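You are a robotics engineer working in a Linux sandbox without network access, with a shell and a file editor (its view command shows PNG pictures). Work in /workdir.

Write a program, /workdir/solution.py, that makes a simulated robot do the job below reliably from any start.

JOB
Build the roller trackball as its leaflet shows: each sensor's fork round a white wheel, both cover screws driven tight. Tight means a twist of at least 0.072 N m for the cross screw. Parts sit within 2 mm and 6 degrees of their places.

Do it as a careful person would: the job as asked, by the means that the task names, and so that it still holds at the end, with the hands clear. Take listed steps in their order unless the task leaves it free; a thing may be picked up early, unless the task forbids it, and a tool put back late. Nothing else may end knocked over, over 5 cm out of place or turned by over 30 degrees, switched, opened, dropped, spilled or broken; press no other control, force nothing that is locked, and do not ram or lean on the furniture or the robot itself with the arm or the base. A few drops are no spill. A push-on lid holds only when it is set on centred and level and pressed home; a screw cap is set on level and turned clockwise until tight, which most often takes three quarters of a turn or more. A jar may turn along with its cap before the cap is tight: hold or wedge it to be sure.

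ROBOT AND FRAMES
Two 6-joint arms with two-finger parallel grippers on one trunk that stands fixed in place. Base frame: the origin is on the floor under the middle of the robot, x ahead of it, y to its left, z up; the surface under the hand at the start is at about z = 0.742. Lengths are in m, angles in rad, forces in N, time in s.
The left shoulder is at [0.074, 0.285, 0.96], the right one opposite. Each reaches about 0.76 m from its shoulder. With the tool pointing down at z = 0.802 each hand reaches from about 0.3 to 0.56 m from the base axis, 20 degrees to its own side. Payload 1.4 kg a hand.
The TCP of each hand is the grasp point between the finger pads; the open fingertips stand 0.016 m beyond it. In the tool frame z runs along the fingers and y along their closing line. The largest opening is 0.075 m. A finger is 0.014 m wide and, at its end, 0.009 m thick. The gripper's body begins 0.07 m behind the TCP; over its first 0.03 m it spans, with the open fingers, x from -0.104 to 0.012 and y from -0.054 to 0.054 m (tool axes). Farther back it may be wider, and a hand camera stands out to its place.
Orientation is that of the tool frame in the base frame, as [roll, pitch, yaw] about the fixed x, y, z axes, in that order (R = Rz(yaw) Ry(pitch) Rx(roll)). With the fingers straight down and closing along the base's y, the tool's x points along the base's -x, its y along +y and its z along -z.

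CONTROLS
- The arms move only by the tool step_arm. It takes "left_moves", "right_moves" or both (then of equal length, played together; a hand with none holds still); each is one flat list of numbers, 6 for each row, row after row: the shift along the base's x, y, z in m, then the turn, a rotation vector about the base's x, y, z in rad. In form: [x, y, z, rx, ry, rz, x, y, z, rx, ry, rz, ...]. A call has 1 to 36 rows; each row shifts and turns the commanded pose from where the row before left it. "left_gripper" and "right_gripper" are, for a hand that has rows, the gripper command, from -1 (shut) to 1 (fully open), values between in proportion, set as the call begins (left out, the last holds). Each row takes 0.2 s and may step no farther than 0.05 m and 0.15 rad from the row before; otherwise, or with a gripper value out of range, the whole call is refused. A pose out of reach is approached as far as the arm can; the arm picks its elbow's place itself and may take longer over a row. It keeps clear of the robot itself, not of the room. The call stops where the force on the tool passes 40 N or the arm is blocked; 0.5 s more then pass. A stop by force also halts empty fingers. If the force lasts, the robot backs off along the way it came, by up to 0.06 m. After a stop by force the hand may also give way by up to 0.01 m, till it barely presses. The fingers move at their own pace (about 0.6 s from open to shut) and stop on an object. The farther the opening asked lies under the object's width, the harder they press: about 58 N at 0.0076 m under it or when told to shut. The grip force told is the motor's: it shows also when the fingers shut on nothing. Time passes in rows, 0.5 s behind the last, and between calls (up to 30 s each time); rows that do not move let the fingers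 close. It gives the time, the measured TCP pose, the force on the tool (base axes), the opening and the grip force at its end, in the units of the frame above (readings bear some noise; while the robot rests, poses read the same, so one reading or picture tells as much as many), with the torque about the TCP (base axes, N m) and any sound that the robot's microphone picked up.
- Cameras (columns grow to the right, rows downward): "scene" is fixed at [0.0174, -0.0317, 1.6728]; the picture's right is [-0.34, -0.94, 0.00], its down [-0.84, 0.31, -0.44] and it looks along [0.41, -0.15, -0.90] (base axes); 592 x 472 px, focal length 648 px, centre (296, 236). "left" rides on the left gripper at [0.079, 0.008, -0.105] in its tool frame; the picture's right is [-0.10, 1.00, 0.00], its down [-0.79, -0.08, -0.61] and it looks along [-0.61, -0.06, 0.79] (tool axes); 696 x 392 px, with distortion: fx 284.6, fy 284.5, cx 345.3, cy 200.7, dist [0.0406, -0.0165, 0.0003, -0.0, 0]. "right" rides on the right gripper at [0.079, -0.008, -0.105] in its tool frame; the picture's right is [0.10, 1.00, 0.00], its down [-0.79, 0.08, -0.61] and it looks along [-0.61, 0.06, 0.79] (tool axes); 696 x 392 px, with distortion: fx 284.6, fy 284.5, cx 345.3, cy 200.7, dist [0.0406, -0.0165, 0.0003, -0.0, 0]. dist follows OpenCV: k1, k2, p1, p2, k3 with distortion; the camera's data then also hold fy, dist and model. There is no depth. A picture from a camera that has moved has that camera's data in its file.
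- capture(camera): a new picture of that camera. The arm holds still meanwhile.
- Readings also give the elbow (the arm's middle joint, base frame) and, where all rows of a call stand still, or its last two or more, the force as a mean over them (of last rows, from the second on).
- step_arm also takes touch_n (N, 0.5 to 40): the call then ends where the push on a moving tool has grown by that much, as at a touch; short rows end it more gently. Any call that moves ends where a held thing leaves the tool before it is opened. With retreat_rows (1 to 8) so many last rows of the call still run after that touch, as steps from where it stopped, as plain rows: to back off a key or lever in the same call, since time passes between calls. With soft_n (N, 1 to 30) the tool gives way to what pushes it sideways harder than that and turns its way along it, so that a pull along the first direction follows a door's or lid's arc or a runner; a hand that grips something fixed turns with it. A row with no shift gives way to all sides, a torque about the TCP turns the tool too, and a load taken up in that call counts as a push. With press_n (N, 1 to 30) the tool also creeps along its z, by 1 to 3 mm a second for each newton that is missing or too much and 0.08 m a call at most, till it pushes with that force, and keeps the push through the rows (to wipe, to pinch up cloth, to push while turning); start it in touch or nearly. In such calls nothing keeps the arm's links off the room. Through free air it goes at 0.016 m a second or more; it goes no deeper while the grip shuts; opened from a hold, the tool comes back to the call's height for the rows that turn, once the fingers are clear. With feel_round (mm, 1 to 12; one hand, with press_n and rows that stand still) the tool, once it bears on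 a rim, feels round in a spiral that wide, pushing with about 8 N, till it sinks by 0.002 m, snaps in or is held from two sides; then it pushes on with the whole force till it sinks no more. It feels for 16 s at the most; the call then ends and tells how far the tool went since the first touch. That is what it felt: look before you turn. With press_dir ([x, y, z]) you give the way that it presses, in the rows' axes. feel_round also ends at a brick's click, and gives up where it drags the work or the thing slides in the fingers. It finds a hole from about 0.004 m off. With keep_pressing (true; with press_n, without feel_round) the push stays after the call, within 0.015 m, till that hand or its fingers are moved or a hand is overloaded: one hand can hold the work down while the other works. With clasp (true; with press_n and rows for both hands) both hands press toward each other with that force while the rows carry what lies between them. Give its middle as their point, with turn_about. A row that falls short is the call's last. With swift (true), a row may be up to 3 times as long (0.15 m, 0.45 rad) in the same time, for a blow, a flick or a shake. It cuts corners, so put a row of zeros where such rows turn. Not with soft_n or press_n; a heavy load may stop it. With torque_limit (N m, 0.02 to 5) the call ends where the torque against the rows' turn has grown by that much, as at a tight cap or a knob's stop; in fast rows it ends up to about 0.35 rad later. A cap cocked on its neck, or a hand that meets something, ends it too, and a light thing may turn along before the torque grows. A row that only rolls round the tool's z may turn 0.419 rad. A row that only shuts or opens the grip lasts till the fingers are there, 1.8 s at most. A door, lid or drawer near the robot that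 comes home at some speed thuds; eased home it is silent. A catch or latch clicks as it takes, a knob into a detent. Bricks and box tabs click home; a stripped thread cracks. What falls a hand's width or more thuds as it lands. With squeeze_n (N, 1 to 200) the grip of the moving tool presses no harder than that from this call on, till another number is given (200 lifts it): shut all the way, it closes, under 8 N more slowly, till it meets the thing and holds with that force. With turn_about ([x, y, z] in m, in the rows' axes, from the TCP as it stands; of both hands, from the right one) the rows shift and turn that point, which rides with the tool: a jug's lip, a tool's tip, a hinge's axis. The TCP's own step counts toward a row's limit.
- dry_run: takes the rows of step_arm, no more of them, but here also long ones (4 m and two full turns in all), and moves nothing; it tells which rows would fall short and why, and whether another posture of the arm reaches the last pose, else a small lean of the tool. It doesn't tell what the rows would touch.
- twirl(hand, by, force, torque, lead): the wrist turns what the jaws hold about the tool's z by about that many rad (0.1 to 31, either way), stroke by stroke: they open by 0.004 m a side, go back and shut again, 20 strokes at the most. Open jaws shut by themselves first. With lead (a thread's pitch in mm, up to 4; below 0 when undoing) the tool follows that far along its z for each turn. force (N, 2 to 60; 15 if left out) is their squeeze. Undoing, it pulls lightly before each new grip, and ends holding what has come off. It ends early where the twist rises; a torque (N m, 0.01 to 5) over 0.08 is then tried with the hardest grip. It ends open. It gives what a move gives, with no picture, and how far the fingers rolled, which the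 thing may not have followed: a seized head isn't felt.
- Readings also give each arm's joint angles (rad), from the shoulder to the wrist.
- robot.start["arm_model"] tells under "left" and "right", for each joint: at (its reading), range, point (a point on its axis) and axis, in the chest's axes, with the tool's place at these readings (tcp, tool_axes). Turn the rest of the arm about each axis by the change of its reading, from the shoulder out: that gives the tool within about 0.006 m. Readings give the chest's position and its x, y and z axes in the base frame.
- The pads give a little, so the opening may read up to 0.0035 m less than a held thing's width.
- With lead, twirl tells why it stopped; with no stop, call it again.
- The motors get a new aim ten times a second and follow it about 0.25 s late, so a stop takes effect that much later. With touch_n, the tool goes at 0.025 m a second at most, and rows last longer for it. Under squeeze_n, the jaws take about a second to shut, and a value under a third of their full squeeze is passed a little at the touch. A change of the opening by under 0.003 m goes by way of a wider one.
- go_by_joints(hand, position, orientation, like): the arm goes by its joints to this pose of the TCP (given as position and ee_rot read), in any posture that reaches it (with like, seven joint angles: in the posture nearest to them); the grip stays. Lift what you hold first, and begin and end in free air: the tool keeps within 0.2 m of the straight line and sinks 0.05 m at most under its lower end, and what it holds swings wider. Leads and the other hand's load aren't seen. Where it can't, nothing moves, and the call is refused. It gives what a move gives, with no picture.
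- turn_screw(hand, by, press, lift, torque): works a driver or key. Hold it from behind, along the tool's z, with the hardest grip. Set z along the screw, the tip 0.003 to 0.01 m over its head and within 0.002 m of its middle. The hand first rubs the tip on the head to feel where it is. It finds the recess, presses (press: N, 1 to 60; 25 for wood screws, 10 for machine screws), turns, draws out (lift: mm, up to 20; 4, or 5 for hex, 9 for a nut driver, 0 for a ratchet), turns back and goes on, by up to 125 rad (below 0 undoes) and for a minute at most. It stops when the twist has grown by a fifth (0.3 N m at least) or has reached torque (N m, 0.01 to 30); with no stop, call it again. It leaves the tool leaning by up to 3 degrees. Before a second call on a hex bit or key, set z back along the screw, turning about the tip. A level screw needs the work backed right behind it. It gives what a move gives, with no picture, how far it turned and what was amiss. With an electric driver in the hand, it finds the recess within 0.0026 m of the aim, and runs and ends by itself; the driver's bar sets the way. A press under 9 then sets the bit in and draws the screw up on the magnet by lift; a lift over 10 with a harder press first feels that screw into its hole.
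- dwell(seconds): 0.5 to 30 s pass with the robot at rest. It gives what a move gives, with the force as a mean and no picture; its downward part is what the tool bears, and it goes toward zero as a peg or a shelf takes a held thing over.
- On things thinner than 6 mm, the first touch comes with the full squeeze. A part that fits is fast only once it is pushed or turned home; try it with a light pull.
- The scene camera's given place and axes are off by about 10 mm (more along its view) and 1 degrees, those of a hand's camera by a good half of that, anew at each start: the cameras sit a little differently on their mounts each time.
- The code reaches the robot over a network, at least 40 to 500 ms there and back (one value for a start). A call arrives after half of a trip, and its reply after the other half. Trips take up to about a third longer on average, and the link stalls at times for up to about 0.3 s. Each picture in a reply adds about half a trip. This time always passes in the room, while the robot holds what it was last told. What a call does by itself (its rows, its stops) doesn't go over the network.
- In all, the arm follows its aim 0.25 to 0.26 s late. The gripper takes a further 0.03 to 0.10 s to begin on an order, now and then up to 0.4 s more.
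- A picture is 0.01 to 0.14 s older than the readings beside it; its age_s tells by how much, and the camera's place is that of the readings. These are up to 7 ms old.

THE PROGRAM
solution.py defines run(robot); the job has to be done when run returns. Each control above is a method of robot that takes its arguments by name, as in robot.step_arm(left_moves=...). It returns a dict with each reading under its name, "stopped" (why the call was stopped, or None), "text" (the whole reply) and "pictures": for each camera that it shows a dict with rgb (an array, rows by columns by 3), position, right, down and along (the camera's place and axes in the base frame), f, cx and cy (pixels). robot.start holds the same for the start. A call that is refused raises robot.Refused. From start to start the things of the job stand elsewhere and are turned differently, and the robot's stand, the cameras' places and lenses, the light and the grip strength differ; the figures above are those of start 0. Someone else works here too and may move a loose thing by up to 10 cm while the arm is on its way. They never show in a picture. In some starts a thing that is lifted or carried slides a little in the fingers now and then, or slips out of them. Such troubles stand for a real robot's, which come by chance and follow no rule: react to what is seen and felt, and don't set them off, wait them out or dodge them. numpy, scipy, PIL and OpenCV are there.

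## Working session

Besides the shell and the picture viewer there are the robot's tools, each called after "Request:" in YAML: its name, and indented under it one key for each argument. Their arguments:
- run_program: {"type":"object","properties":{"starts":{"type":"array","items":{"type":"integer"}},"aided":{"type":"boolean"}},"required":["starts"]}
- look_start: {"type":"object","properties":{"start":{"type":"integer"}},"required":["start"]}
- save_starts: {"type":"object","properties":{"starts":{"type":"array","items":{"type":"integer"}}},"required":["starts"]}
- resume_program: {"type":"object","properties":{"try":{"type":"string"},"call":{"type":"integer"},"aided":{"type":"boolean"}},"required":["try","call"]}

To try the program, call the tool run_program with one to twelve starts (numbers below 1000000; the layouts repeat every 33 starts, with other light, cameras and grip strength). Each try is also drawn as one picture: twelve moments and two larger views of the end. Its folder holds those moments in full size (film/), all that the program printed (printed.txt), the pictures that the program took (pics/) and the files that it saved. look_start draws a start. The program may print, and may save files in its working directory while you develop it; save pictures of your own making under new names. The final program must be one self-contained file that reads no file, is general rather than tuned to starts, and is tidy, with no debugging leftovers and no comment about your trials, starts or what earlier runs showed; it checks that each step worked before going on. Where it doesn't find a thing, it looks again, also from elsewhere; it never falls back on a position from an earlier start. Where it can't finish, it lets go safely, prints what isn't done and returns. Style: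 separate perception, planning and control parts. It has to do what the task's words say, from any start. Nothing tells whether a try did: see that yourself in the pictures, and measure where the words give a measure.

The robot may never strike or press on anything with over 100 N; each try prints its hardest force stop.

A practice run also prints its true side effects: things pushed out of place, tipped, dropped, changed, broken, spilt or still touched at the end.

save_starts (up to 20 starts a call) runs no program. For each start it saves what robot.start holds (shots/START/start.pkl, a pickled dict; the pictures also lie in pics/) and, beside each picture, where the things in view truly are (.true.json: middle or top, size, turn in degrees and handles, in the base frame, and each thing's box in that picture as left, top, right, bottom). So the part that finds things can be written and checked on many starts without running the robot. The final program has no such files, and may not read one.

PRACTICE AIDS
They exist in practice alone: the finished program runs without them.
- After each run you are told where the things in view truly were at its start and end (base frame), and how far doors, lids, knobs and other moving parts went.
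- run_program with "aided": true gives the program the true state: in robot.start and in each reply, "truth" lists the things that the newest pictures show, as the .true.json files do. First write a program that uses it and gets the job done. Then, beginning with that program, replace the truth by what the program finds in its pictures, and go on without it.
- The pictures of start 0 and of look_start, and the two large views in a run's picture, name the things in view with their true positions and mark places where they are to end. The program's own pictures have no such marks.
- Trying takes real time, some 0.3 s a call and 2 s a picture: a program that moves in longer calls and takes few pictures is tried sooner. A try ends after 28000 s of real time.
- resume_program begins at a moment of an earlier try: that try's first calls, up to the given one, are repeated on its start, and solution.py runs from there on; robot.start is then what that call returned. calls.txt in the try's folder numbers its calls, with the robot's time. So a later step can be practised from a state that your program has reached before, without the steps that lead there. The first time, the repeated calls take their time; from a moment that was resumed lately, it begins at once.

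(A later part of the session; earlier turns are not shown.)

```bash
cd /workdir; cat src/a_geometry.py src/b_shapes.py src/c_chain.py
```

```text
"""Builds the roller trackball.

The file has four parts: geometry (frames and the shapes of the things), perception
(fitting those shapes to the hand cameras' pictures), planning (grasps, reach, clearance)
and control (moving the soft arms, and the steps of the job).
Poses are 4 x 4 matrices in metres; shapes are written down in millimetres.
"""
import functools
import itertools

import cv2
import numpy as np
from scipy.optimize import least_squares
from scipy.spatial import ConvexHull, cKDTree
from scipy.spatial.transform import Rotation

MM = 1e-3
DEG = np.pi / 180
TABLE = 0.742
HANDS = ("left", "right")
UP = np.array([0.0, 0.0, 1.0])


# ======================================================================================
# Geometry
# ======================================================================================

def skew(v):
    return np.array([[0, -v[2], v[1]], [v[2], 0, -v[0]], [-v[1], v[0], 0]])


def rotation(vector):
    angle = np.linalg.norm(vector)
    if angle < 1e-12:
        return np.eye(3)
    k = skew(np.asarray(vector) / angle)
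    return np.eye(3) + np.sin(angle) * k + (1 - np.cos(angle)) * k @ k


def turn_of(matrix):
    """The rotation vector of a rotation matrix (or of a pose)."""
    sines = np.array([matrix[2, 1] - matrix[1, 2], matrix[0, 2] - matrix[2, 0], matrix[1, 0] - matrix[0, 1]]) / 2
    angle = np.arctan2(np.linalg.norm(sines), (np.trace(matrix[:3, :3]) - 1) / 2)
    return sines / np.sinc(angle / np.pi) if angle < 3 else Rotation.from_matrix(matrix[:3, :3]).as_rotvec()


def pose(position=(0, 0, 0), matrix=np.eye(3)):
    result = np.eye(4)
    result[:3, :3] = matrix
    result[:3, 3] = position
    return result


def shift(x=0.0, y=0.0, z=0.0):
    return pose((x, y, z))


def turn(x=0.0, y=0.0, z=0.0):
    return pose(matrix=rotation((x, y, z)))


def flat(x, y, yaw, z=TABLE):
    return pose((x, y, z), rotation((0, 0, yaw)))


def inverse(frame):
    return pose(-frame[:3, :3].T @ frame[:3, 3], frame[:3, :3].T)


def apply(frame, points):
    """Points carried by a pose, or by each of many poses."""
    offset = frame[:3, 3] if frame.ndim == 2 else frame[..., None, :3, 3]
    return np.asarray(points) @ np.swapaxes(frame[..., :3, :3], -1, -2) + offset


def nudge(step):
    """The pose of a six-vector: shift, then rotation vector."""
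    return pose(step[:3], rotation(step[3:6]))


def step_of(frame):
    return np.r_[frame[:3, 3], turn_of(frame)]


def gap_between(start, end):
    """Shift and turn, in the base's axes, that take one pose to another."""
    return np.r_[end[:3, 3] - start[:3, 3], turn_of(end[:3, :3] @ start[:3, :3].T)]


def moved_by(frame, step):
    return pose(frame[:3, 3] + step[:3], rotation(step[3:6]) @ frame[:3, :3])


def blend(start, end, share):
    return moved_by(start, gap_between(start, end) * share)


def adjoint(frame):
    """The matrix that carries a small step from a frame's own axes into its parent's."""
    matrix = frame[:3, :3]
    return np.block([[matrix, skew(frame[:3, 3]) @ matrix], [np.zeros((3, 3)), matrix]])


def yaw_of(frame):
    return np.arctan2(frame[1, 0], frame[0, 0])


def wrap(angle, period=2 * np.pi):
    return (angle + period / 2) % period - period / 2


def unit(vector):
    return vector / np.linalg.norm(vector, axis=-1, keepdims=True)


class Shape:
    """A union of convex pieces, each given as (corner points in mm, material)."""

    def __init__(self, pieces, spacing=1.5):
        self.pieces, self.materials = pieces, [material for _, material in pieces]
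        self.corners = np.vstack([points for points, _ in pieces]) * MM
        self.planes, self.middles, self.radii = [], [], []
        ends, shares, faces = [], [], []
        first = 0
        for points, _ in pieces:
            points = np.asarray(points, float) * MM
            hull = ConvexHull(points)
            self.planes.append(np.unique(hull.equations.round(7), axis=0))
            self.middles.append((points.min(0) + points.max(0)) / 2)
            self.radii.append(np.linalg.norm(points - self.middles[-1], axis=1).max())
            for face, neighbours in enumerate(hull.neighbors):
                for corner, other in enumerate(neighbours):
                    normals = hull.equations[[face, other], :3]
                    if other < face or normals[0] @ normals[1] > 0.99999:
                        continue
                    a, b = np.delete(hull.simplices[face], corner)
                    count = max(1, int(np.linalg.norm(points[a] - points[b]) / MM / spacing + 0.37))
                    ends += [(first + a, first + b)] * count
                    shares += list((np.arange(count) + 0.5) / count)
                    faces += [normals] * count
            first += len(points)
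        self.middles, self.radii = np.array(self.middles), np.array(self.radii)
        self.ends, self.shares, self.faces = np.array(ends), np.array(shares)[:, None], np.array(faces)
        a, b = self.corners[self.ends[:, 0]], self.corners[self.ends[:, 1]]
        self.points, self.tangents = a + (b - a) * self.shares, unit(b - a)
        self.sharp = (self.faces[:, 0] * self.faces[:, 1]).sum(1) < 0.85

    def outline(self, eye):
        """Indices of the edge points that face the eye: creases and silhouettes."""
        facing = np.einsum("nkj,nj->nk", self.faces, eye - self.points) > 0
        return np.flatnonzero((facing[:, 0] != facing[:, 1]) | (facing[:, 0] & self.sharp))

    def cast(self, eye, rays):
        """For unit rays from the eye: distance, piece and normal of the first hit."""
        depth = np.full(len(rays), np.inf)
        piece = np.full(len(rays), -1)
        normal = np.zeros((len(rays), 3))
        offsets = self.middles - eye
        near = (offsets ** 2).sum(1)[:, None] - (offsets @ rays.T) ** 2 < self.radii[:, None] ** 2
        for index in np.flatnonzero(near.any(1)):
            chosen, planes = np.flatnonzero(near[index]), self.planes[index]
            slope = rays[chosen] @ planes[:, :3].T + 1e-12
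            reach = -(planes[:, :3] @ eye + planes[:, 3]) / slope
            entries = np.where(slope < 0, reach, -np.inf)
            face = entries.argmax(1)
            entry = entries[np.arange(len(chosen)), face]
            hit = (entry < np.where(slope > 0, reach, np.inf).min(1)) & (entry > 0) & (entry < depth[chosen])
            chosen = chosen[hit]
            depth[chosen], piece[chosen], normal[chosen] = entry[hit], index, planes[face[hit], :3]
        return depth, piece, normal

    def gap(self, points, cap):
        """About how far points are from the shape, up to a cap; negative inside it."""
        gaps = np.full(len(points), cap)
        near = np.flatnonzero(((points > self.corners.min(0) - cap) & (points < self.corners.max(0) + cap)).all(1))
        for planes, middle, radius in zip(self.planes, self.middles, self.radii) if len(near) else ():
            chosen = near[((points[near] - middle) ** 2).sum(1) < (radius + cap) ** 2]
            gaps[chosen] = np.minimum(gaps[chosen], (points[chosen] @ planes[:, :3].T + planes[:, 3]).max(1))
        return gaps


def box(xs, ys, zs, material):
    return np.array(list(itertools.product(xs, ys, zs)), float), material


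def rod(stations, material, axis=2, at=(0, 0), sides=20):
    """A turned piece along one axis, from (place on the axis, radius) stations."""
    angles = np.arange(sides) * 2 * np.pi / sides
    grow = 2 / (1 + np.cos(np.pi / sides))
    points = np.array([(at[0] + grow * radius * np.cos(a), at[1] + grow * radius * np.sin(a), place)
                       for place, radius in stations for a in angles])
    return np.roll(points, (axis + 1) % 3, axis=1), material


def wall(inner, outer, span, foot, top, bevel, material):
    """A wall across x whose top is bevelled (by width and depth) toward its inner face."""
    way = np.sign(outer - inner)
    profile = [(inner, foot), (outer, foot), (outer, top), (inner + way * bevel[0], top), (inner, top - bevel[1])]
    return np.array([(x, y, z) for x, z in profile for y in span], float), material


def placed(pieces, x=0.0, y=0.0, z=0.0, yaw=0.0):
    frame = flat(x, y, yaw * DEG, z)
    return [(apply(frame, points), material) for points, material in pieces]


def mirrored(pieces):
    """The pieces reflected in the housing's diagonal."""
    return [(points[:, [1, 0, 2]] * [-1, -1, 1], material) for points, material in pieces]
COLOURS = {name: np.array(rgb, float) for name, rgb in dict(
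    table=(.55, .65, .68), grey=(.33, .33, .35), white=(.85, .85, .82), green=(.1, .55, .22),
    black=(.06, .06, .06), finger=(.13, .13, .13), steel=(.62, .6, .56), seal=(.5, .08, .1),
    brass=(.8, .6, .15), blue=(.2, .4, .68), red=(.8, .08, .1), cream=(.92, .88, .78),
    ring=(.18, .18, .18), hollow=(.3, .36, .38), rubber=(.16, .14, .12), handle=(.15, .28, .62),
    chrome=(np.nan, np.nan, np.nan)).items()}


def cradle(floor, drop, material):
    """The pair of bearing seats that carries a roller along x."""
    side = [wall(7.95, 10.48, (-16.4, -12.0), floor, 18.95 - drop, (1.05, 1.3), material)]
    seat = [box((12.0, 16.4), (-7.95, 7.95), (floor, 10.3 - drop), material),
            wall(16.57, 18.9, (-7.04, 7.04), floor, 14.6 - drop, (0.8, 1.2), material)]
    seat += placed(side, yaw=90) + [(points * [1, -1, 1], material) for points, _ in placed(side, yaw=90)]
    return seat + placed(seat, yaw=180)


def housing_pieces():
    pieces = [box((-55, 55), (-55, 55), (0, 6.1), "grey")]
    socket = []
    for yaw, inner, half in ((0, 8.42, 7.9), (90, 5.38, 10.94), (180, 8.42, 7.9), (270, 5.38, 10.94)):
        pieces += placed([box((50.3, 56), (-56, 56), (0, 21.7), "grey"),
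                          box((50.3, 53), (-53, 53), (21.7, 25.4), "grey")], yaw=yaw)
        top = 11.06 if yaw == 270 else 17.0
        socket += placed([wall(inner, inner + 2.52, (-half, half), 6.1, top, (0.9, 0.9), "green")], yaw=yaw)
    for at in SCREW_HOLES:
        pieces += [rod([(6.1, 7), (41, 7)], "grey", at=at), rod([(40, 3.1), (41.02, 3.1)], "black", at=at, sides=12)]
    half = placed(cradle(6.1, 0, "white"), 0, 24) + placed(socket, 27, 41)
    return pieces + half + mirrored(half) + placed(cradle(6.1, 0, "white"), 16.97, -16.97, yaw=45)


def rest_pieces():
    pieces = [box((-112, 112), (-52, 52), (0, 5), "blue")]
    for x in REST_CRADLES:
        pieces += placed(cradle(5, 1.05, "blue"), x, -11.75, yaw=90)
    return pieces + [rod([(5, 6), (12, 6)], "blue", at=at) for at in REST_POSTS]


def roller_pieces(drum):
    pieces = [rod([(-12.15, 5.8), (12.15, 5.8)], drum, 0)]
    for way in (1, -1):
        pieces += [rod([(way * 12.15, 7.1), (way * 16.1, 7.1)], "steel", 0),
                   rod([(way * 12.12, 6.6), (way * 16.13, 6.6)], "seal", 0),
                   rod([(way * 14.0, 3.5), (way * 16.16, 3.5)], "steel", 0, sides=12)]
    return pieces


def cover_pieces():
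    holes = [rod([(22, 2.9), (23.12, 2.9)], "black", at=at, sides=12) for at in SCREW_HOLES]
    return holes + [box((-56, 56), (-56, 56), (0, 23.1), "cream"), rod([(23.1, 28.9), (31.2, 28.9)], "ring", sides=32),
                    rod([(23.1, 22.5), (31.22, 22.5)], "hollow", sides=32)]


def ball_pieces():
    return [rod([(25.2 * np.sin(a), 25.2 * np.cos(a)) for a in np.linspace(-1.45, 1.45, 15)], "red", sides=28)]


def finger_pieces(opening):
    """Both fingers in the tool's frame, at an opening in mm."""
    tip = [(3.44, 0.05, 15.05), (-6.09, 0.05, 14.87), (5.38, 2.35, 16.05), (-6.09, 2.35, 13.87),
           (-18.61, -0.05, -0.12), (-16.61, 3.35, -0.12)]
    knee = [(4.54, 2, -9.39), (4.24, 7.5, -9.39), (-27.1, 0.56, -9.39), (-19.1, 7.5, -9.39)]
    root = [(5, 3, -50), (-64.28, 3.23, -50), (5.7, 23.2, -50.3), (-52.3, 20, -50.3), (4, 26, -60),
            (-52.3, 23, -60), (4, 6, -58), (-64.28, 6, -58)]
    return [((np.array(points) + [0, opening / 2, 0]) * [1, way, 1], "finger")
            for way in (1, -1) for points in (tip + knee, knee + root)]


@functools.lru_cache(maxsize=None)
def jaws(opening):
    """The fingers and the palm, at an opening in mm."""
    return Shape(finger_pieces(opening) + [box((-104, 12), (-54, 54), (-100, -60), "finger")], 2)


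SCREW_HOLES = ((41.05, -41.05), (-41.05, 41.05))
REST_CRADLES = (-92.55, -41.24, 9.88)
REST_POSTS = ((56.3, -39.85), (98.3, -39.85))
COVER_FOOT = 21.7
BALL_HEIGHT = 37.7

HOUSING = Shape(housing_pieces())
REST = Shape(rest_pieces())
COVER = Shape(cover_pieces())
BALL = Shape(ball_pieces(), 3)
CLOSED = Shape([box((-56, 56), (-56, 56), (0, COVER_FOOT), "grey")] + placed(cover_pieces(), z=COVER_FOOT)
               + placed(ball_pieces(), z=BALL_HEIGHT))
IDLER = Shape(roller_pieces("brass"), 1)
ENCODER = Shape(roller_pieces("steel") + [rod([(16.1, 2.2), (26, 2.2)], "steel", 0, sides=12),
                                          rod([(26, 10.15), (28, 10.15)], "white", 0, sides=24)], 1)
SENSOR = Shape([box((-8, 8), (-4.8, 2.75), (0, 27.1), "black"), box((-8, 8), (2.75, 4.8), (0, 27.7), "green"),
                box((-7, 7), (-4.8, 2.75), (27.1, 27.9), "green"), box((2.4, 6.2), (-11.2, -4.8), (8, 16.5), "black"),
                box((-6.2, -2.4), (-11.2, -4.8), (8, 16.5), "black")], 1)
SCREW = Shape([rod([(-4, 4.5), (-0.8, 4.5), (0, 3.9)], "chrome", sides=14),
               rod([(-20, 2.5), (-4, 2.5)], "chrome", sides=10)], 1)
DRIVER = Shape([rod([(102, 0.8), (97.9, 3.05), (86.2, 3.05)], "rubber", 0, sides=10),
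                rod([(86.2, 3.05), (-0.7, 3.05)], "chrome", 0, sides=10),
                rod([(-0.7, 7.2), (-1.9, 11.2), (-6.9, 13.35), (-19.3, 11.9)], "handle", 0),
                rod([(-19.3, 11.9), (-24.7, 12.7)], "handle", 0),
                rod([(-24.7, 12.7), (-42, 15.9), (-56, 16.2), (-85.6, 16.3)], "rubber", 0),
                rod([(-85.6, 16.3), (-95, 15.9), (-100.2, 11), (-101.5, 8.6)], "handle", 0)], 2)


def spot(x, y, z, yaw=0.0):
    """A level pose from millimetres and degrees."""
    return flat(x * MM, y * MM, yaw * DEG, z * MM)


# Where the parts wait on the blue rest, and where they belong in the housing.
ROLLER_RESTS = [spot(x, -11.75, 17.2, 90) for x in REST_CRADLES]
SCREW_RESTS = [spot(x, y, 25.5) for x, y in REST_POSTS]
BALL_REST = spot(78.3, 24.2, 32.6)
ENCODER_SEATS = [spot(0, 24, 17.8), spot(-24, 0, 17.8, -90)]
IDLER_SEAT = spot(16.97, -16.97, 17.8, 45)
SENSOR_SEATS = [spot(27, 41, 6.1), spot(-41, -27, 6.1, 90)]
BALL_SEAT = spot(0, 0, BALL_HEIGHT)
COVER_SEAT = spot(0, 0, COVER_FOOT)


LYING_DRIVER = spot(0, 0, 14) @ turn(y=4 * DEG)

LOADED_REST = Shape(rest_pieces() + [(apply(frame, points * MM) / MM, material) for shape, frame in zip(
    (ENCODER, ENCODER, IDLER), ROLLER_RESTS) for points, material in shape.pieces])


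def turns_about(axis, angles):
    k = skew(axis)
    return np.eye(3) + np.sin(angles)[..., None, None] * k + (1 - np.cos(angles))[..., None, None] * (k @ k)


def dot(a, b):
    return (a * b).sum(-1)


def angle_about(axis, a, b):
    return np.arctan2(dot(axis, np.cross(a, b)), dot(a, b))


class Chain:
    """An arm's kinematics: a base yaw, three parallel pitch joints, a wrist yaw and a roll."""

    JOINTS = [0, 1, 3, 4, 5, 6]

    def __init__(self, model, chest):
        self.zero = np.array(model["at"])[self.JOINTS]
        self.limits = np.array(model["range"])[self.JOINTS]
        self.points = np.array(model["point"])[self.JOINTS] + chest
        self.axes = unit(np.array(model["axis"])[self.JOINTS])
        self.tool = pose(np.array(model["tcp"]) + chest, Rotation.from_matrix(np.array(model["tool_axes"]).T).as_matrix())
        self.base = self.points[0] * [1, 1, 0]
        wrist = self.points[5] + self.axes[5] * dot(self.points[4] - self.points[5], self.axes[5])
        self.wrist = apply(inverse(self.tool), wrist)
        self.shoulder = np.array([np.linalg.norm((self.points[1] - self.base)[:2]), self.points[1, 2]])
        self.links = np.linalg.norm(np.diff(self.points[1:4], axis=0), axis=1)
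        side, across = self.plane(self.tool, wrist)[1:]
        self.knuckle = np.array([across, np.cross(across, side)]) @ (self.points[3] - wrist)
        self.signs = np.sign(dot(self.axes, np.array([UP, side, side, side, across, self.tool[:3, 2]])))
        self.origin = self.angles(self.tool)
        self.limits[2, 0] = self.zero[2] - self.origin[2] + 0.2

    def plane(self, tool, wrist):
        """The arm's plane (outward and sideways) and the wrist yaw's axis."""
        outward = unit((wrist - self.base) * [1, 1, 0])
        side = np.cross(UP, outward)
        return outward, side, unit(np.cross(tool[..., :3, 2], side))

    def angles(self, tool):
        wrist = tool[..., :3, :3] @ self.wrist + tool[..., :3, 3]
        outward, side, across = self.plane(tool, wrist)
        knuckle = wrist + self.knuckle[0] * across + self.knuckle[1] * np.cross(across, side)
        reach = dot(knuckle - self.base, outward) - self.shoulder[0] + 1j * (knuckle[..., 2] - self.shoulder[1])
        upper, fore = self.links
        cosine = (np.abs(reach) ** 2 - upper ** 2 - fore ** 2) / (2 * upper * fore)
        elbow = np.arccos(np.clip(cosine, -1, 1))
        lift = -np.angle(reach * np.conj(upper + fore * np.exp(-1j * elbow)))
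        return np.stack([np.arctan2(outward[..., 1], outward[..., 0]), lift, elbow,
                         angle_about(side, outward, across) - lift - elbow,
                         angle_about(across, side, tool[..., :3, 2]),
                         angle_about(tool[..., :3, 2], across, -tool[..., :3, 0])], -1)

    def solve(self, tool):
        """Joint angles for one pose or many; they lie beyond their limits where it is out of reach."""
        joints = self.zero + self.signs * (self.angles(tool) - self.origin)
        middle = self.limits.mean(1)
        return middle + wrap(joints - middle)

    def forward(self, joints):
        """The tool's pose, and each joint's point and axis, for one set of angles or many."""
        matrix, offset = np.eye(3), np.zeros(np.shape(joints)[:-1] + (3,))
        points, axes = [], []
        for index, (point, axis) in enumerate(zip(self.points, self.axes)):
            points.append(matrix @ point + offset)
            matrix = matrix @ turns_about(axis, (joints - self.zero)[..., index])
            offset = points[-1] - matrix @ point
            axes.append(matrix @ axis)
        tool = np.zeros(offset.shape[:-1] + (4, 4)) + np.eye(4)
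        tool[..., :3, :3], tool[..., :3, 3] = matrix @ self.tool[:3, :3], matrix @ self.tool[:3, 3] + offset
        return tool, np.stack(points, -2), np.stack(axes, -2)

    def tool_at(self, joints):
        return self.forward(joints)[0]

    def jacobian(self, joints):
        tool, points, axes = self.forward(joints)
        return np.vstack([np.cross(axes, tool[:3, 3] - points).T, axes.T])

    def leeway(self, joints):
        """How far the nearest joint is from its limit; negative where out of reach."""
        return np.minimum(joints - self.limits[:, 0], self.limits[:, 1] - joints).min(-1)
```

```bash
cd /workdir; cat src/d_match.py src/e_world.py
```

```text
# ======================================================================================
# Perception
# ======================================================================================

class Picture:
    """A hand camera's picture, with its colours scaled so that the table has its usual tint."""

    def __init__(self, data, gain=np.ones(3)):
        self.rgb = data["rgb"].astype(np.float32) / 255 * np.float32(gain)
        self.focal = np.array([data["f"], data.get("fy", data["f"])])
        self.centre = np.array([data["cx"], data["cy"]])
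        self.distortion = np.array(data.get("dist", np.zeros(5)), float)
        self.height, self.width = self.rgb.shape[:2]
        self.softened = {}

    def rebalance(self, gain):
        self.rgb, self.softened = self.rgb * np.float32(gain), {}

    def project(self, points):
        """Pixels of points that are given in the camera's frame."""
        x, y = np.moveaxis(points[..., :2] / np.maximum(points[..., 2:], 1e-3), -1, 0)
        k1, k2, p1, p2, k3 = self.distortion
        r2 = np.minimum(x * x + y * y, 3.0)
        scale = 1 + r2 * (k1 + r2 * (k2 + r2 * k3))
        bent = np.stack([x * scale + 2 * p1 * x * y + p2 * (r2 + 2 * x * x),
                         y * scale + 2 * p2 * x * y + p1 * (r2 + 2 * y * y)], -1)
        return bent * self.focal + self.centre

    def rays(self, pixels):
        """Unit rays, in the camera's frame, through pixels."""
        pixels = np.asarray(pixels, float).reshape(-1, 2)
        rays = np.c_[(pixels - self.centre) / self.focal, np.ones(len(pixels))]
        for _ in range(4):
            rays[:, :2] += (pixels - self.project(rays)) / self.focal
        return unit(rays)

    def holds(self, pixels, margin=3):
        return ((pixels > margin) & (pixels < [self.width - 1 - margin, self.height - 1 - margin])).all(-1)

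    def sample(self, pixels, blur=0.0):
        """Colours at a two-dimensional array of pixels."""
        if blur not in self.softened:
            self.softened[blur] = cv2.GaussianBlur(self.rgb, (0, 0), blur) if blur else self.rgb
        return cv2.remap(self.softened[blur], pixels.astype(np.float32), None, cv2.INTER_LINEAR,
                         borderMode=cv2.BORDER_REPLICATE)


def cast_into(bodies, rays, up):
    """Depth and expected colour along camera rays; bodies are (shape, pose in the camera's frame)."""
    depth = np.full(len(rays), np.inf)
    colour = np.tile(COLOURS["table"], (len(rays), 1))
    for shape, frame in bodies:
        reach, piece, normal = shape.cast(inverse(frame)[:3, 3], rays @ frame[:3, :3])
        hit = reach < depth
        light = 0.55 + 0.45 * np.clip(normal[hit] @ (up @ frame[:3, :3]), 0, 1)
        depth[hit] = reach[hit]
        colour[hit] = np.array([COLOURS[name] for name in shape.materials])[piece[hit]] * light[:, None]
    return depth, colour


class Edges:
    """The edges that a shape should show in a picture, with the change of colour across each."""

    def __init__(self, picture, shape, frame, others, up):
        self.picture = picture
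        index = shape.outline(inverse(frame)[:3, 3])
        points = apply(frame, shape.points[index])
        tangents = shape.tangents[index] @ frame[:3, :3].T
        sideways = np.cross(tangents, unit(points))
        keep = (points[:, 2] > 0.02) & picture.holds(picture.project(points)) & (np.linalg.norm(sideways, axis=1) > 0.2)
        index, points, tangents, sideways = index[keep], points[keep], tangents[keep], unit(sideways[keep])
        rays, count = unit(points), len(points)
        aside = sideways * 0.7 / picture.focal[0]
        depth, colour = cast_into([(shape, frame)] + list(others),
                                  unit(np.vstack([rays, rays - aside, rays + aside])), up)
        before, after = colour[count:2 * count], colour[2 * count:]
        change = (after - before) / (0.25 + (after + before).mean(1, keepdims=True) / 2)
        change = change + 1.0 * (change - change.mean(1, keepdims=True))
        shiny = np.isnan(change[:, 0])
        depth = depth.reshape(3, count) - np.linalg.norm(points, axis=1)
        stepped = np.abs(np.minimum(depth[1], 1) - np.minimum(depth[2], 1)) > 1.5 * MM
        plain = np.isnan(before[:, 0]) != np.isnan(after[:, 0])
        keep = (depth[0] > -0.15 * MM) & np.where(shiny, stepped | plain, np.linalg.norm(change, axis=1) > 0.42)
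        self.index, self.shiny = index[keep], shiny[keep]
        self.change = unit(np.where(shiny[:, None], 1.0, change)[keep])
        self.points = shape.points[self.index]
        self.pixels = picture.project(points[keep])
        along = unit(picture.project(points[keep] + 1e-4 * tangents[keep]) - self.pixels)
        self.normals = np.c_[-along[:, 1], along[:, 0]]
        flip = ((picture.project(points[keep] + 1e-4 * sideways[keep]) - self.pixels) * self.normals).sum(1) < 0
        self.normals[flip] *= -1

    def response(self, reach, blur):
        """How well the picture shows each edge, at offsets along its normal."""
        offsets = np.arange(-reach - 1, reach + 1.01, 0.5)
        line = self.pixels[:, None] + offsets[None, :, None] * self.normals[:, None]
        along = self.normals[:, None, ::-1] * [1, -1]
        profile = sum(self.picture.sample(line + k * along, blur) for k in (-0.9, 0, 0.9)) / 3
        slope = (profile[:, 2:] - profile[:, :-2]) * (1 + blur) / (0.25 + profile.mean((1, 2)))[:, None, None]
        response = np.einsum("nkc,nc->nk", slope, self.change)
        response[self.shiny] = np.linalg.norm(slope[self.shiny], axis=2)
        return offsets[1:-1], response

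    def search(self, reach, blur):
        """Finds each edge's nearest strong match: sets its offset (pixels) and its weight."""
        offsets, response = self.response(reach, blur)
        left, middle, right = response[:, :-2], response[:, 1:-1], response[:, 2:]
        merit = np.where((middle >= left) & (middle > right), np.clip(middle, 0, 0.6), 0)
        best = (merit * np.exp(-0.5 * (offsets[1:-1] / (0.7 * reach)) ** 2)).argmax(1)
        rows = np.arange(len(best))
        left, middle, right = left[rows, best], middle[rows, best], right[rows, best]
        self.offsets = offsets[1:-1][best] + np.clip(0.25 * (right - left) / np.maximum(2 * middle - left - right, 1e-6), -0.5, 0.5)
        self.weights = np.clip((merit[rows, best] - 0.04) / 0.16, 0, 1)
        self.targets = self.pixels + self.offsets[:, None] * self.normals

    def best_shift(self, reach):
        """The shift of the whole outline, in pixels, at which the picture agrees with it most."""
        offsets, response = self.response(int(1.42 * reach) + 1, 1.0)
        response = np.clip(response, -0.1, 0.3)
        grid = np.array(list(itertools.product(np.arange(-reach, reach + 0.1), repeat=2)))
        column = np.rint((self.normals @ grid.T - offsets[0]) * 2).astype(int)
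        merit = np.take_along_axis(response, column, 1).sum(0)
        return grid[(merit * (1 - 0.1 * (grid ** 2).sum(1) / reach ** 2)).argmax()]

    def misfit(self, frame):
        """Residuals (pixels) at a pose, and their derivatives by a step in the shape's own frame."""
        points = apply(frame, self.points)
        residuals = ((self.picture.project(points) - self.targets) * self.normals).sum(1)
        scaled = self.normals * self.picture.focal / points[:, 2:]
        gradient = np.c_[scaled, -(scaled * points[:, :2]).sum(1) / points[:, 2]] @ frame[:3, :3]
        return residuals, np.c_[gradient, np.cross(self.points, gradient)]


class Fit:
    """A shape's pose in a camera's frame, how sure it is, and what share of its edges was found."""

    def __init__(self, frame, information=np.zeros((6, 6)), share=0.0, count=0):
        self.frame, self.information, self.share, self.count = frame, information, share, count


def fit_shape(picture, shape, guess, spread, others=(), up=None, reach=6, start=None):
    """Refines a guessed pose; spread is its uncertainty (six values or a covariance, own frame)."""
    up = guess[:3, 2] if up is None else up
    prior = np.linalg.inv(np.diag(np.square(spread)) if np.ndim(spread) == 1 else spread)
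    frame, swell = guess if start is None else start, 0.0
    for stage, (width, blur) in enumerate([(4, 1.0), (2.5, 0.6), (1.5, 0.0), (1.5, 0.0)]):
        edges = Edges(picture, shape, frame, others, up)
        if len(edges.index) < 8:
            return Fit(guess)
        slid = np.zeros(len(edges.index))
        if stage == 0 and reach > 2:
            slide = edges.best_shift(reach)
            edges.pixels, slid = edges.pixels + slide, edges.normals @ slide
        edges.search(width, blur)
        polarity = np.where(edges.shiny, 0, edges.change.sum(1) / np.sqrt(3))
        noise = 0.25 * np.sqrt(1 + len(edges.index) / 25) * (1 + blur)
        for iteration in range(5):
            residuals, slopes = edges.misfit(frame)
            residuals = residuals + swell * polarity
            judged = residuals + slid if iteration == 0 else residuals
            weights = edges.weights / (1 + (judged / (0.3 * width)) ** 2) ** 2 / noise ** 2
            slopes = np.c_[slopes, polarity]
            normal = slopes.T @ (slopes * weights[:, None])
            pull = slopes.T @ (residuals * weights) + np.r_[prior @ step_of(inverse(guess) @ frame), swell * 25]
            normal[6, 6] += 25
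            information = normal[:6, :6] - np.outer(normal[6, :6], normal[6, :6]) / normal[6, 6]
            normal[:6, :6] += prior
            step = -np.linalg.solve(normal, pull)
            frame, swell = frame @ nudge(step), swell + step[6]
    found = edges.weights * (np.abs(residuals) < 0.8)
    return Fit(frame, information, found.mean(), found.sum())


def refit(picture, shape, guess, spread, others, up, reach, start=None):
    """Fits once with a wide search and, where that was wide, again from its result."""
    fit = fit_shape(picture, shape, guess, spread, others, up, reach, start)
    return fit_shape(picture, shape, guess, spread, others, up, 3, fit.frame) if reach > 4 else fit


class Thing:
    """A thing's shape and its pose, in the base frame or on the thing or hand that carries it."""

    def __init__(self, name, shape, frame, carrier=None):
        self.name, self.shape, self.frame, self.carrier = name, shape, frame, carrier
        self.lost, self.grip = False, None

    def where(self):
        return self.frame if self.carrier is None else self.carrier.where() @ self.frame

    def root(self):
        """The thing on the table, or the hand, that bears this one."""
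        return self.carrier.root() if isinstance(self.carrier, Thing) else self.carrier or self

    def hand_over(self, carrier):
        """Changes the carrier and keeps the place."""
        self.frame = self.where() if carrier is None else inverse(carrier.where()) @ self.where()
        self.carrier = carrier

    def correct(self, step):
        self.frame = self.frame @ nudge(step)


class Hand:
    """Where a hand truly is: its joint readings, their errors, and its camera's true mount."""

    # A joint's error has a lasting part, a part that grows with its angle, and a passing part.
    LASTING = np.array([20, 30, 30, 50, 50, 60]) * 1e-3
    GROWING = np.array([25, 30, 30, 30, 30, 20]) * 1e-3
    PASSING = np.array([4, 6, 6, 6, 5, 5]) * 1e-3
    USUAL = np.array([0.5, 0.5, 1.6, 1.0, 1.57, 0.0])

    def __init__(self, name, start):
        self.name = name
        self.chain = Chain(start["arm_model"][name], np.array(start["chest position"]))
        self.errors = np.zeros(18)
        self.note(start)
        self.last_seen = self.read
        data = start["pictures"][name]
        axes = Rotation.from_matrix(np.array([data["right"], data["down"], data["along"]]).T).as_matrix()
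        self.mount = inverse(self.chain.tool_at(self.read)) @ pose(data["position"], axes)
        self.mount_spread = None
        self.gain = np.ones(3)

    def note(self, reply):
        tool = pose(reply[self.name + "_position"], Rotation.from_euler("xyz", reply[self.name + "_ee_rot"]).as_matrix())
        self.read, self.opening = self.chain.solve(tool), reply[self.name + "_width"]

    def true_of(self, read):
        return read + self.errors[:6] + self.errors[6:12] * (read - self.USUAL) + self.errors[12:]

    def read_of(self, joints):
        return (joints - self.errors[:6] - self.errors[12:] + self.errors[6:12] * self.USUAL) / (1 + self.errors[6:12])

    def joints(self):
        return self.true_of(self.read)

    def where(self):
        return self.chain.tool_at(self.joints())

    def shape(self):
        return jaws(round(self.opening / MM * 2) / 2)

    def correct(self, step):
        self.errors += step

    def calibrate(self, picture):
        """Works out the camera's mount from how it sees the fingers."""
        guess, spread, starts = inverse(self.mount), self.mount_spread, [(0, 3)]
        if spread is None:
            spread = adjoint(self.mount) @ np.diag(np.square([4e-3, 4e-3, 10e-3, 0.01, 0.01, 0.01])) @ adjoint(self.mount).T
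            starts = [(depth, 30) for depth in range(-18, 19, 6)]
        fit = max((refit(picture, self.shape(), guess, spread, (), -guess[:3, 2], reach, shift(z=depth * MM) @ guess)
                   for depth, reach in starts), key=lambda fit: fit.share)
        if fit.share > 0.52:
            self.mount = inverse(fit.frame)
            self.mount_spread = np.linalg.inv(np.linalg.inv(spread) + 0.5 * fit.information)


class View:
    """A picture together with the hand that took it and the readings of that moment."""

    def __init__(self, hand, picture):
        self.hand, self.picture = hand, picture
        self.read, self.jaws = hand.read, hand.shape()

    def open(self):
        return open_pixels(self)

    def tints(self):
        return tints_of(self)

    def joints(self):
        return self.hand.true_of(self.read)

    def camera(self):
        return self.hand.chain.tool_at(self.joints()) @ self.hand.mount

    def shows(self, points):
        """Which of some points lie in the picture and not behind the hand's own fingers."""
        local = apply(inverse(self.camera()), points)
        pixels = self.picture.project(local)[None].astype(np.float32)
        return (cv2.remap(self.open, pixels, None, cv2.INTER_NEAREST)[0] > 0) & (local[:, 2] > 0.02)


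class World:
    """What the program believes: a Kalman filter over the arms' errors and the things on the table."""

    LYING = np.array([0, 0, 0.2 * MM, 0.1 * DEG, 0.1 * DEG, 0])

    def __init__(self, start):
        self.hands = {name: Hand(name, start) for name in HANDS}
        self.things = {}
        self.slots = {}
        self.covariance = np.zeros((0, 0))
        for hand in self.hands.values():
            self.enrol(hand, np.r_[Hand.LASTING, Hand.GROWING, Hand.PASSING])

    def enrol(self, owner, spread):
        """Starts afresh the filter's estimate of a hand or a thing."""
        if owner not in self.slots:
            self.slots[owner] = np.arange(len(spread)) + len(self.covariance)
            self.covariance = np.pad(self.covariance, (0, len(spread)))
        slot = self.slots[owner]
        self.covariance[slot], self.covariance[:, slot] = 0, 0
        self.covariance[slot, slot] = np.square(spread)

    def set_down(self, thing, slack=5 * MM):
        """Takes a thing as lying on the table, about where it is believed to be."""
        thing.hand_over(None)
        self.things[thing.name] = thing
        self.enrol(thing, np.hypot(self.LYING, [slack, slack, 0, 0, 0, slack * 10]))
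        if thing.shape is DRIVER:
            self.loosen(thing, [0, 0, 1.5 * MM, 0, 2 * DEG, 0])

    def loosen(self, thing, spread):
        slot = self.slots[thing]
        self.covariance[slot, slot] += np.square(spread)

    def age(self, view):
        """The passing part of an arm's errors fades as the arm moves on."""
        hand, slot = view.hand, self.slots[view.hand][12:]
        keep = np.exp(-np.abs(view.read - hand.last_seen).max() / 0.7 - 0.015)
        hand.last_seen = view.read
        hand.errors[12:] *= keep
        self.covariance[slot] *= keep
        self.covariance[:, slot] *= keep
        self.covariance[slot, slot] += (1 - keep ** 2) * Hand.PASSING ** 2

    def bodies(self, view, without=None):
        """Everything that may hide an edge, in the camera's frame."""
        back = inverse(view.camera())
        bodies = [(thing.shape, back @ thing.where()) for thing in self.things.values()
                  if without is None or thing.name != without.name]
        bodies += [(hand.shape(), back @ hand.where()) for hand in self.hands.values() if hand is not view.hand]
        return bodies + [(view.jaws, inverse(view.hand.mount))]

    def sensitivity(self, view, thing):
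        """How the thing's pose in the picture changes with each entry of the filter."""
        matrix = np.zeros((6, len(self.covariance)))
        if thing in self.slots:
            matrix[:, self.slots[thing]] = np.eye(6)
        chain, joints = view.hand.chain, view.joints()
        moving = adjoint(inverse(thing.frame) @ pose(chain.tool_at(joints)[:3, 3])) @ chain.jacobian(joints)
        matrix[:, self.slots[view.hand]] = -np.hstack([moving, moving * (view.read - Hand.USUAL), moving])
        return matrix

    def doubt(self, view, thing):
        """The covariance of a thing's pose in a picture, in the thing's own frame."""
        matrix = self.sensitivity(view, thing)
        return matrix @ self.covariance @ matrix.T + np.diag(np.square([0.1 * MM] * 3 + [0.05 * DEG] * 3))

    def match(self, view, thing, spread, start=None):
        """Fits a thing's shape to a picture, without changing any belief."""
        back = inverse(view.camera())
        guess = back @ thing.where()
        doubt = np.sqrt(np.diag(spread)[:3].max()) if np.ndim(spread) == 2 else max(spread[:3])
        reach = int(np.clip(2.5 * doubt * view.picture.focal[0] / np.linalg.norm(guess[:3, 3]), 3, 16))
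        return refit(view.picture, thing.shape, guess, spread, self.bodies(view, thing), back[:3, 2],
                     reach if start is None else 3, start)

    def observe(self, view, thing, start=None, least=0.45):
        """Updates the filter from a thing on the table; returns its fit if the picture shows it."""
        matrix, spread = self.sensitivity(view, thing), self.doubt(view, thing)
        fit = self.match(view, thing, spread, start)
        if fit.share < least or fit.count < 15:
            return None
        precision = np.linalg.inv(spread)
        gain = self.covariance @ matrix.T @ precision
        change = gain @ step_of(inverse(thing.frame) @ view.camera() @ fit.frame)
        self.covariance -= gain @ (spread - np.linalg.inv(precision + fit.information)) @ gain.T
        for owner, slot in self.slots.items():
            if getattr(owner, "carrier", None) is None:
                owner.correct(change[slot])
        return fit

    def inspect(self, view, thing, spread, least=0.4):
        """Updates a thing's pose on its carrier; returns its fit if the picture shows it."""
        fit = self.match(view, thing, spread)
        if fit.share < least or fit.count < 10:
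            return None
        thing.frame = inverse(thing.carrier.where()) @ view.camera() @ fit.frame
        return fit
```

```bash
cd /workdir; cat src/f_search.py src/g_survey.py
```

```text
UNSEEN, BARE, DARK, PALE, BLUE, GREEN, RED, OTHER = range(8)
TINTS = dict(grey=DARK, black=DARK, ring=DARK, rubber=DARK, chrome=DARK, cream=PALE, white=PALE, blue=BLUE,
             handle=BLUE, green=GREEN, red=RED)
AGREEMENT = np.maximum(np.eye(8), 0.1)
AGREEMENT[BARE, BARE + 1:] = AGREEMENT[BARE + 1:, BARE] = -0.3
AGREEMENT[:, UNSEEN] = 0.2


class Grid:
    """Square cells over the part of the table that the arms can reach."""

    CORNER = np.array([0.05, -0.68])

    def __init__(self, cell):
        self.cell = cell
        self.size = (round(0.78 / cell), round(1.3 / cell))

    def places(self, cells):
        return self.CORNER + (np.asarray(cells) + 0.5) * self.cell

    def cells(self, places):
        index = ((np.asarray(places)[..., :2] - self.CORNER) / self.cell).astype(int)
        return np.clip(index[..., 0], 0, self.size[0] - 1), np.clip(index[..., 1], 0, self.size[1] - 1)

    def disc(self, radius):
        return cv2.getStructuringElement(cv2.MORPH_ELLIPSE, (2 * round(radius / self.cell) + 1,) * 2)


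CHART = Grid(3 * MM)


def silhouette(picture, bodies, margin, tint=None):
    """The pixels that bodies (shape, pose in the camera's frame) cover, or only their pieces of one tint."""
    mask = np.zeros((picture.height, picture.width), np.uint8)
    for shape, frame in bodies:
        for points, material in shape.pieces:
            points = apply(frame, points * MM)
            points = points[points[:, 2] > 0.01]
            if len(points) > 2 and tint in (None, TINTS.get(material)):
                pixels = np.clip(picture.project(points), -2000, 2000).round().astype(np.int32)
                cv2.fillConvexPoly(mask, cv2.convexHull(pixels), 1)
    return cv2.dilate(mask, np.ones((2 * margin + 1,) * 2, np.uint8)) > 0


def chart_of(view, image, height):
    """An image redrawn from above, as if all that it shows lay at one height over the table."""
    places = CHART.places(np.indices(CHART.size).reshape(2, -1).T)
    points = np.c_[places, np.full(len(places), TABLE + height)]
    camera = view.camera()
    local = apply(inverse(camera), points)
    pixels = view.picture.project(local)
    steep = np.linalg.norm(places - camera[:2, 3], axis=1) < 2.0 * (camera[2, 3] - TABLE)
    pixels[~steep | (local[:, 2] < 0.5 * np.linalg.norm(local, axis=1))] = -1
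    return cv2.remap(image, pixels.reshape(*CHART.size, 2).astype(np.float32), None, cv2.INTER_NEAREST)


def open_pixels(view):
    """A mask of the pixels that the camera's own hand leaves free."""
    mask = silhouette(view.picture, [(view.jaws, inverse(view.hand.mount))], 5)
    rows = np.flatnonzero(mask.mean(1) > 0.45)
    mask[rows[0] if len(rows) else -40:] = True
    return np.uint8(~mask)


def work_area(view):
    """The colours that a picture shows in the middle of the table."""
    rgb = chart_of(view, view.picture.rgb * view.open[..., None], 0)
    rows, columns = CHART.cells([(0.22, -0.5), (0.5, 0.3)])
    rgb = rgb[slice(*rows), slice(*columns)]
    return rgb[rgb.min(2) > 0.15]


def white_balance(views):
    """The gains that give the commonest colour in a camera's pictures the table's tint."""
    rgb = np.vstack([work_area(view) for view in views]) / COLOURS["table"]
    tint = np.log(rgb[:, [0, 2]] / rgb[:, 1:2])
    counts, reds, blues = np.histogram2d(*tint.T, bins=60, range=[(-0.3, 0.3)] * 2)
    red, blue = np.unravel_index(cv2.GaussianBlur(counts, (0, 0), 2).argmax(), counts.shape)
    usual = tint[np.linalg.norm(tint - [reds[red], blues[blue]], axis=1) < 0.06].mean(0)
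    return np.exp([-usual[0], 0, -usual[1]])


def tints_of(view):
    """Sorts the pixels of a picture from high up into a few classes of colour."""
    rgb = work_area(view) / COLOURS["table"]
    plain = rgb[np.abs(np.log(rgb / rgb[:, 1:2])).max(1) < 0.05, 1]
    table = COLOURS["table"] * (np.percentile(plain, 60) if len(plain) > 50 else 1.0)
    level = np.log(cv2.GaussianBlur(view.picture.rgb, (0, 0), 0.7) / table + 0.15)
    light, red, blue = level[..., 1], level[..., 0] - level[..., 1], level[..., 2] - level[..., 1]
    tints = np.select([view.open == 0, red > 0.55, (red < -0.18) & (blue < -0.15), (blue > 0.13) & (red < -0.06),
                       (red > 0.07) & (blue > -0.35) & (light > np.where(blue < -0.09, -0.5, 0.15)),
                       light < -0.8, np.abs(blue) > 0.16,
                       red > 0.04 + 0.04 * np.clip(light + 0.4, 0, 0.5)],
                      [UNSEEN, RED, GREEN, BLUE, PALE, DARK, OTHER, DARK], BARE)
    return tints.astype(np.uint8)


@functools.lru_cache(maxsize=None)
def sketch(shape):
    """A shape from above: points on it and round it, their classes of colour, and their weights."""
    low, high = shape.corners.min(0) - 14 * MM, shape.corners.max(0) + 14 * MM
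    places = np.array(list(itertools.product(*(np.arange(low[k], high[k], 3.5 * MM) for k in (0, 1)))))
    depth, piece, _ = shape.cast(50 * UP, unit(np.c_[places, np.full(len(places), -50)]))
    tints = np.array([TINTS.get(shape.materials[index], OTHER) if index >= 0 else BARE for index in piece])
    heights = 50 - depth[piece >= 0]
    gaps, nearest = cKDTree(places[piece >= 0]).query(places)
    keep = (tints != OTHER) & ((piece >= 0) | ((gaps > 6 * MM) & (gaps < 13 * MM)))
    weights = np.bincount(tints[keep])[tints[keep]] ** -0.5
    return np.c_[places, heights[nearest]][keep], tints[keep], weights / weights.sum()


def agreement(view, shape, frames):
    """How well a picture's colours agree with a shape at each of some poses."""
    points, expected, weights = sketch(shape)
    local = apply(inverse(view.camera()) @ np.array(frames), points)
    seen = cv2.remap(view.tints, view.picture.project(local).astype(np.float32), None, cv2.INTER_NEAREST)
    return AGREEMENT[expected, seen] @ weights


def propose_large(view, shape, lying):
    """Poses at which a large shape's colours agree with the picture, the best first."""
    points, expected, weights = sketch(shape)
    chart = chart_of(view, view.tints, apply(lying, points)[:, 2].mean())
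    layers = {tint: cv2.blur(np.float32(AGREEMENT[tint, chart]), (3, 3))[::2, ::2] for tint in set(expected)}
    half = int(np.linalg.norm(points[:, :2], axis=1).max() / (2 * CHART.cell)) + 1
    yaws, scores = np.arange(0, 360, 7.5) * DEG, []
    for yaw in yaws:
        cells = np.rint(apply(turn(z=yaw), points)[:, :2] / (2 * CHART.cell)).astype(int) + half
        scores.append(0)
        for tint, layer in layers.items():
            kernel = np.zeros((2 * half + 1,) * 2, np.float32)
            np.add.at(kernel, tuple(cells[expected == tint].T), weights[expected == tint])
            scores[-1] = scores[-1] + cv2.filter2D(layer, -1, kernel, borderType=cv2.BORDER_CONSTANT)
    scores, found = np.array(scores), []
    floor = max(0.42, 0.75 * scores.max())
    while len(found) < 4 and scores.max() > floor:
        index, row, column = np.unravel_index(scores.argmax(), scores.shape)
        scores[np.abs(wrap(yaws - yaws[index])) < 0.7, max(row - 10, 0):row + 11, max(column - 10, 0):column + 11] = 0
        frame = flat(*CHART.places((2 * row, 2 * column)), yaws[index])
        for step in (5, 5, 2.5, 2.5):
            tries = [frame @ spot(x, y, 0, 0.7 * yaw) for x, y, yaw in itertools.product((0, -step, step), repeat=3)]
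            frame = tries[agreement(view, shape, np.array(tries) @ lying).argmax()]
        found.append(frame @ lying)
    return found


def propose_small(view, tints, tint, height, areas):
    """Places, at a height over the table, of the blobs of one colour and of a fitting area."""
    _, _, stats, middles = cv2.connectedComponentsWithStats(cv2.dilate(np.uint8(tints == tint), np.ones((2, 2))))
    camera, found = view.camera(), []
    for (_, _, width, tall, area), middle in zip(stats[1:], middles[1:]):
        local = view.picture.rays(middle - 0.5)[0]
        ray = camera[:3, :3] @ local
        reach = (TABLE + height - camera[2, 3]) / min(ray[2], -1e-3)
        size = area * (reach / view.picture.focal[0]) ** 2 * local[2] ** 3
        if ray[2] < -0.42 and areas[0] < size / MM ** 2 < areas[1] and area > 0.3 * max(width, tall) ** 2:
            found.append(camera[:3, 3] + reach * ray)
    return found


def levelled(frame, lying=np.eye(4)):
    """The nearest pose at which a thing lies on the table in its usual way."""
    frame = frame @ inverse(lying)
    return flat(*frame[:2, 3], yaw_of(frame)) @ lying


def footprint(thing):
    outline = np.int32(CHART.cells(apply(thing.where(), thing.shape.corners)))[::-1].T.copy()
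    return cv2.fillConvexPoly(np.zeros(CHART.size, np.uint8), cv2.convexHull(outline), 1) > 0


def large_patches(mask, area):
    _, labels, stats, _ = cv2.connectedComponentsWithStats(np.uint8(mask))
    return (labels > 0) & (stats[labels, cv2.CC_STAT_AREA] * CHART.cell ** 2 > area)


class Survey:
    """Finds the things of the job in views from high up, and charts whatever else is in the way."""

    PROPOSED = np.diag(np.square([5 * MM, 5 * MM, 1 * MM, 0.2 * DEG, 0.5 * DEG, 4 * DEG]))

    def __init__(self, world):
        self.world, self.views = world, []
        self.heights = np.zeros(CHART.size)
        self.bare = np.zeros(CHART.size, bool)
        self.wanted = [Thing("housing", HOUSING, None), Thing("cover", COVER, None),
                       Thing("rest", LOADED_REST, None), Thing("driver", DRIVER, None)]

    def take_in(self, views):
        """Works through a new set of views."""
        self.views = views
        for hand in self.world.hands.values():
            own = [view for view in views if view.hand is hand]
            if own and hand.mount_spread is None:
                hand.gain = white_balance(own)
                for view in own:
                    view.picture.rebalance(hand.gain)
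                    hand.calibrate(view.picture)
                    del view.open
        unseen = set(self.wanted)
        for least, things in ((0.62, self.wanted), (0.47, unseen)):
            for view in views if things else ():
                self.world.age(view)
                unseen -= {thing for thing in list(things) if self.sight(view, thing, least)}
        return [thing.name for thing in unseen]

    def sight(self, view, thing, least):
        """Looks for a large thing where it is believed to be, then all over the picture."""
        world, known = self.world, thing.name in self.world.things
        if known:
            doubt = world.doubt(view, thing)
            if view.shows(apply(thing.where(), thing.shape.points)).mean() < 0.3 and not thing.lost:
                return False
            if np.diag(doubt)[:2].max() < (9 * MM) ** 2 and world.observe(view, thing, least=least - 0.08):
                return True
        lying = LYING_DRIVER if thing.shape is DRIVER else np.eye(4)
        trials = [Thing(thing.name, thing.shape, frame) for frame in propose_large(view, thing.shape, lying)]
        fits = [world.match(view, trial, world.doubt(view, trial) + self.PROPOSED) for trial in trials]
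        fit = max(fits, key=lambda fit: fit.share * np.sqrt(fit.count), default=None)
        if fit is None or fit.share < least or fit.count < 130:
            return False
        frame = view.camera() @ fit.frame
        if known and thing.shape is COVER and abs(wrap(yaw_of(frame) - yaw_of(thing.frame))) > 0.8:
            frame = frame @ turn(z=np.pi / 2 * np.round((yaw_of(thing.frame) - yaw_of(frame)) / (np.pi / 2)))
        step = step_of(inverse(thing.frame) @ frame) if known else None
        if not known or step @ np.linalg.solve(doubt + self.PROPOSED, step) > 25:
            thing.frame = levelled(frame, lying)
            world.set_down(thing, 0.05)
        return world.observe(view, thing, inverse(view.camera()) @ frame, least - 0.08) is not None

    def unexplained(self, view, tint=None):
        """A picture's classes of colour, without the pixels in which known things (or their pieces of a tint) show."""
        return np.where(silhouette(view.picture, self.world.bodies(view), 4, tint), np.uint8(UNSEEN), view.tints)

    def blobs(self, tint, height, areas):
        """Places where the views agree on a blob of one colour that no known thing explains, the surest first."""
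        sightings, charts = [], []
        for view in self.views:
            tints = self.unexplained(view, tint)
            sightings += propose_small(view, tints, tint, height, areas)
            charts.append(chart_of(view, tints, height))
        ranked = []
        while sightings:
            gaps = np.linalg.norm(np.array(sightings)[:, None] - sightings, axis=2)
            gaps = gaps[(gaps < 12 * MM).sum(1).argmax()]
            place = np.median(np.array(sightings)[gaps < 12 * MM], 0)
            open_views = sum(chart[CHART.cells(place)] != UNSEEN for chart in charts)
            ranked.append(((gaps < 12 * MM).sum() / (open_views + 1.5), place))
            sightings = [sighting for sighting, gap in zip(sightings, gaps) if gap > 20 * MM]
        return [place for merit, place in sorted(ranked, key=lambda entry: -entry[0]) if merit > 0.12]

    def identify(self, view, shape, place, lyings=(np.eye(4),)):
        """The best fit of a small shape near a place, over its yaws and its ways of lying."""
        trials = [Thing("unknown", shape, flat(*place[:2], yaw * DEG) @ lying)
                  for lying in lyings for yaw in range(0, 360, 360 if shape is BALL else 20)]
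        spread = np.diag(np.square([5 * MM, 5 * MM, 4 * MM if shape is BALL else 1 * MM, 1 * DEG, 1 * DEG, 10 * DEG]))
        return max((self.world.match(view, trial, spread) for trial in trials), key=lambda fit: fit.share * np.sqrt(fit.count))

    def chart(self):
        """Charts the bare table, and how high the things may be that hide the rest of it."""
        bare, busy = np.zeros(CHART.size, bool), np.zeros(CHART.size, bool)
        for view in self.views:
            chart = chart_of(view, self.unexplained(view), 0)
            bare |= cv2.morphologyEx(np.uint8(chart == BARE), cv2.MORPH_OPEN, CHART.disc(9 * MM)) > 0
            busy |= chart > BARE
        for thing in self.world.things.values():
            bare |= cv2.dilate(np.uint8(footprint(thing)), CHART.disc(12 * MM)) > 0
        far = CHART.places(np.indices(CHART.size).transpose(1, 2, 0))[..., 0] > 0.62
        bare &= ~far | large_patches(bare, 0.01)
        solid = np.uint8((busy | far) & ~bare & (np.cumsum(bare, 0) > 8))
        solid = cv2.morphologyEx(solid, cv2.MORPH_OPEN, CHART.disc(12 * MM))
        depth = cv2.distanceTransform(solid, cv2.DIST_L2, 5) * CHART.cell
        signs = large_patches(solid & far, 0.02)
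        for row in range(len(signs) - 2, 0, -1):
            signs[row] |= signs[row + 1] & (solid[row] > 0)
        depth = np.maximum(depth, np.cumsum(signs, 0) * CHART.cell)
        self.heights = np.minimum(np.maximum(np.minimum(6 * depth, 0.04), 2.75 * depth), 0.27)
        self.bare = bare
```

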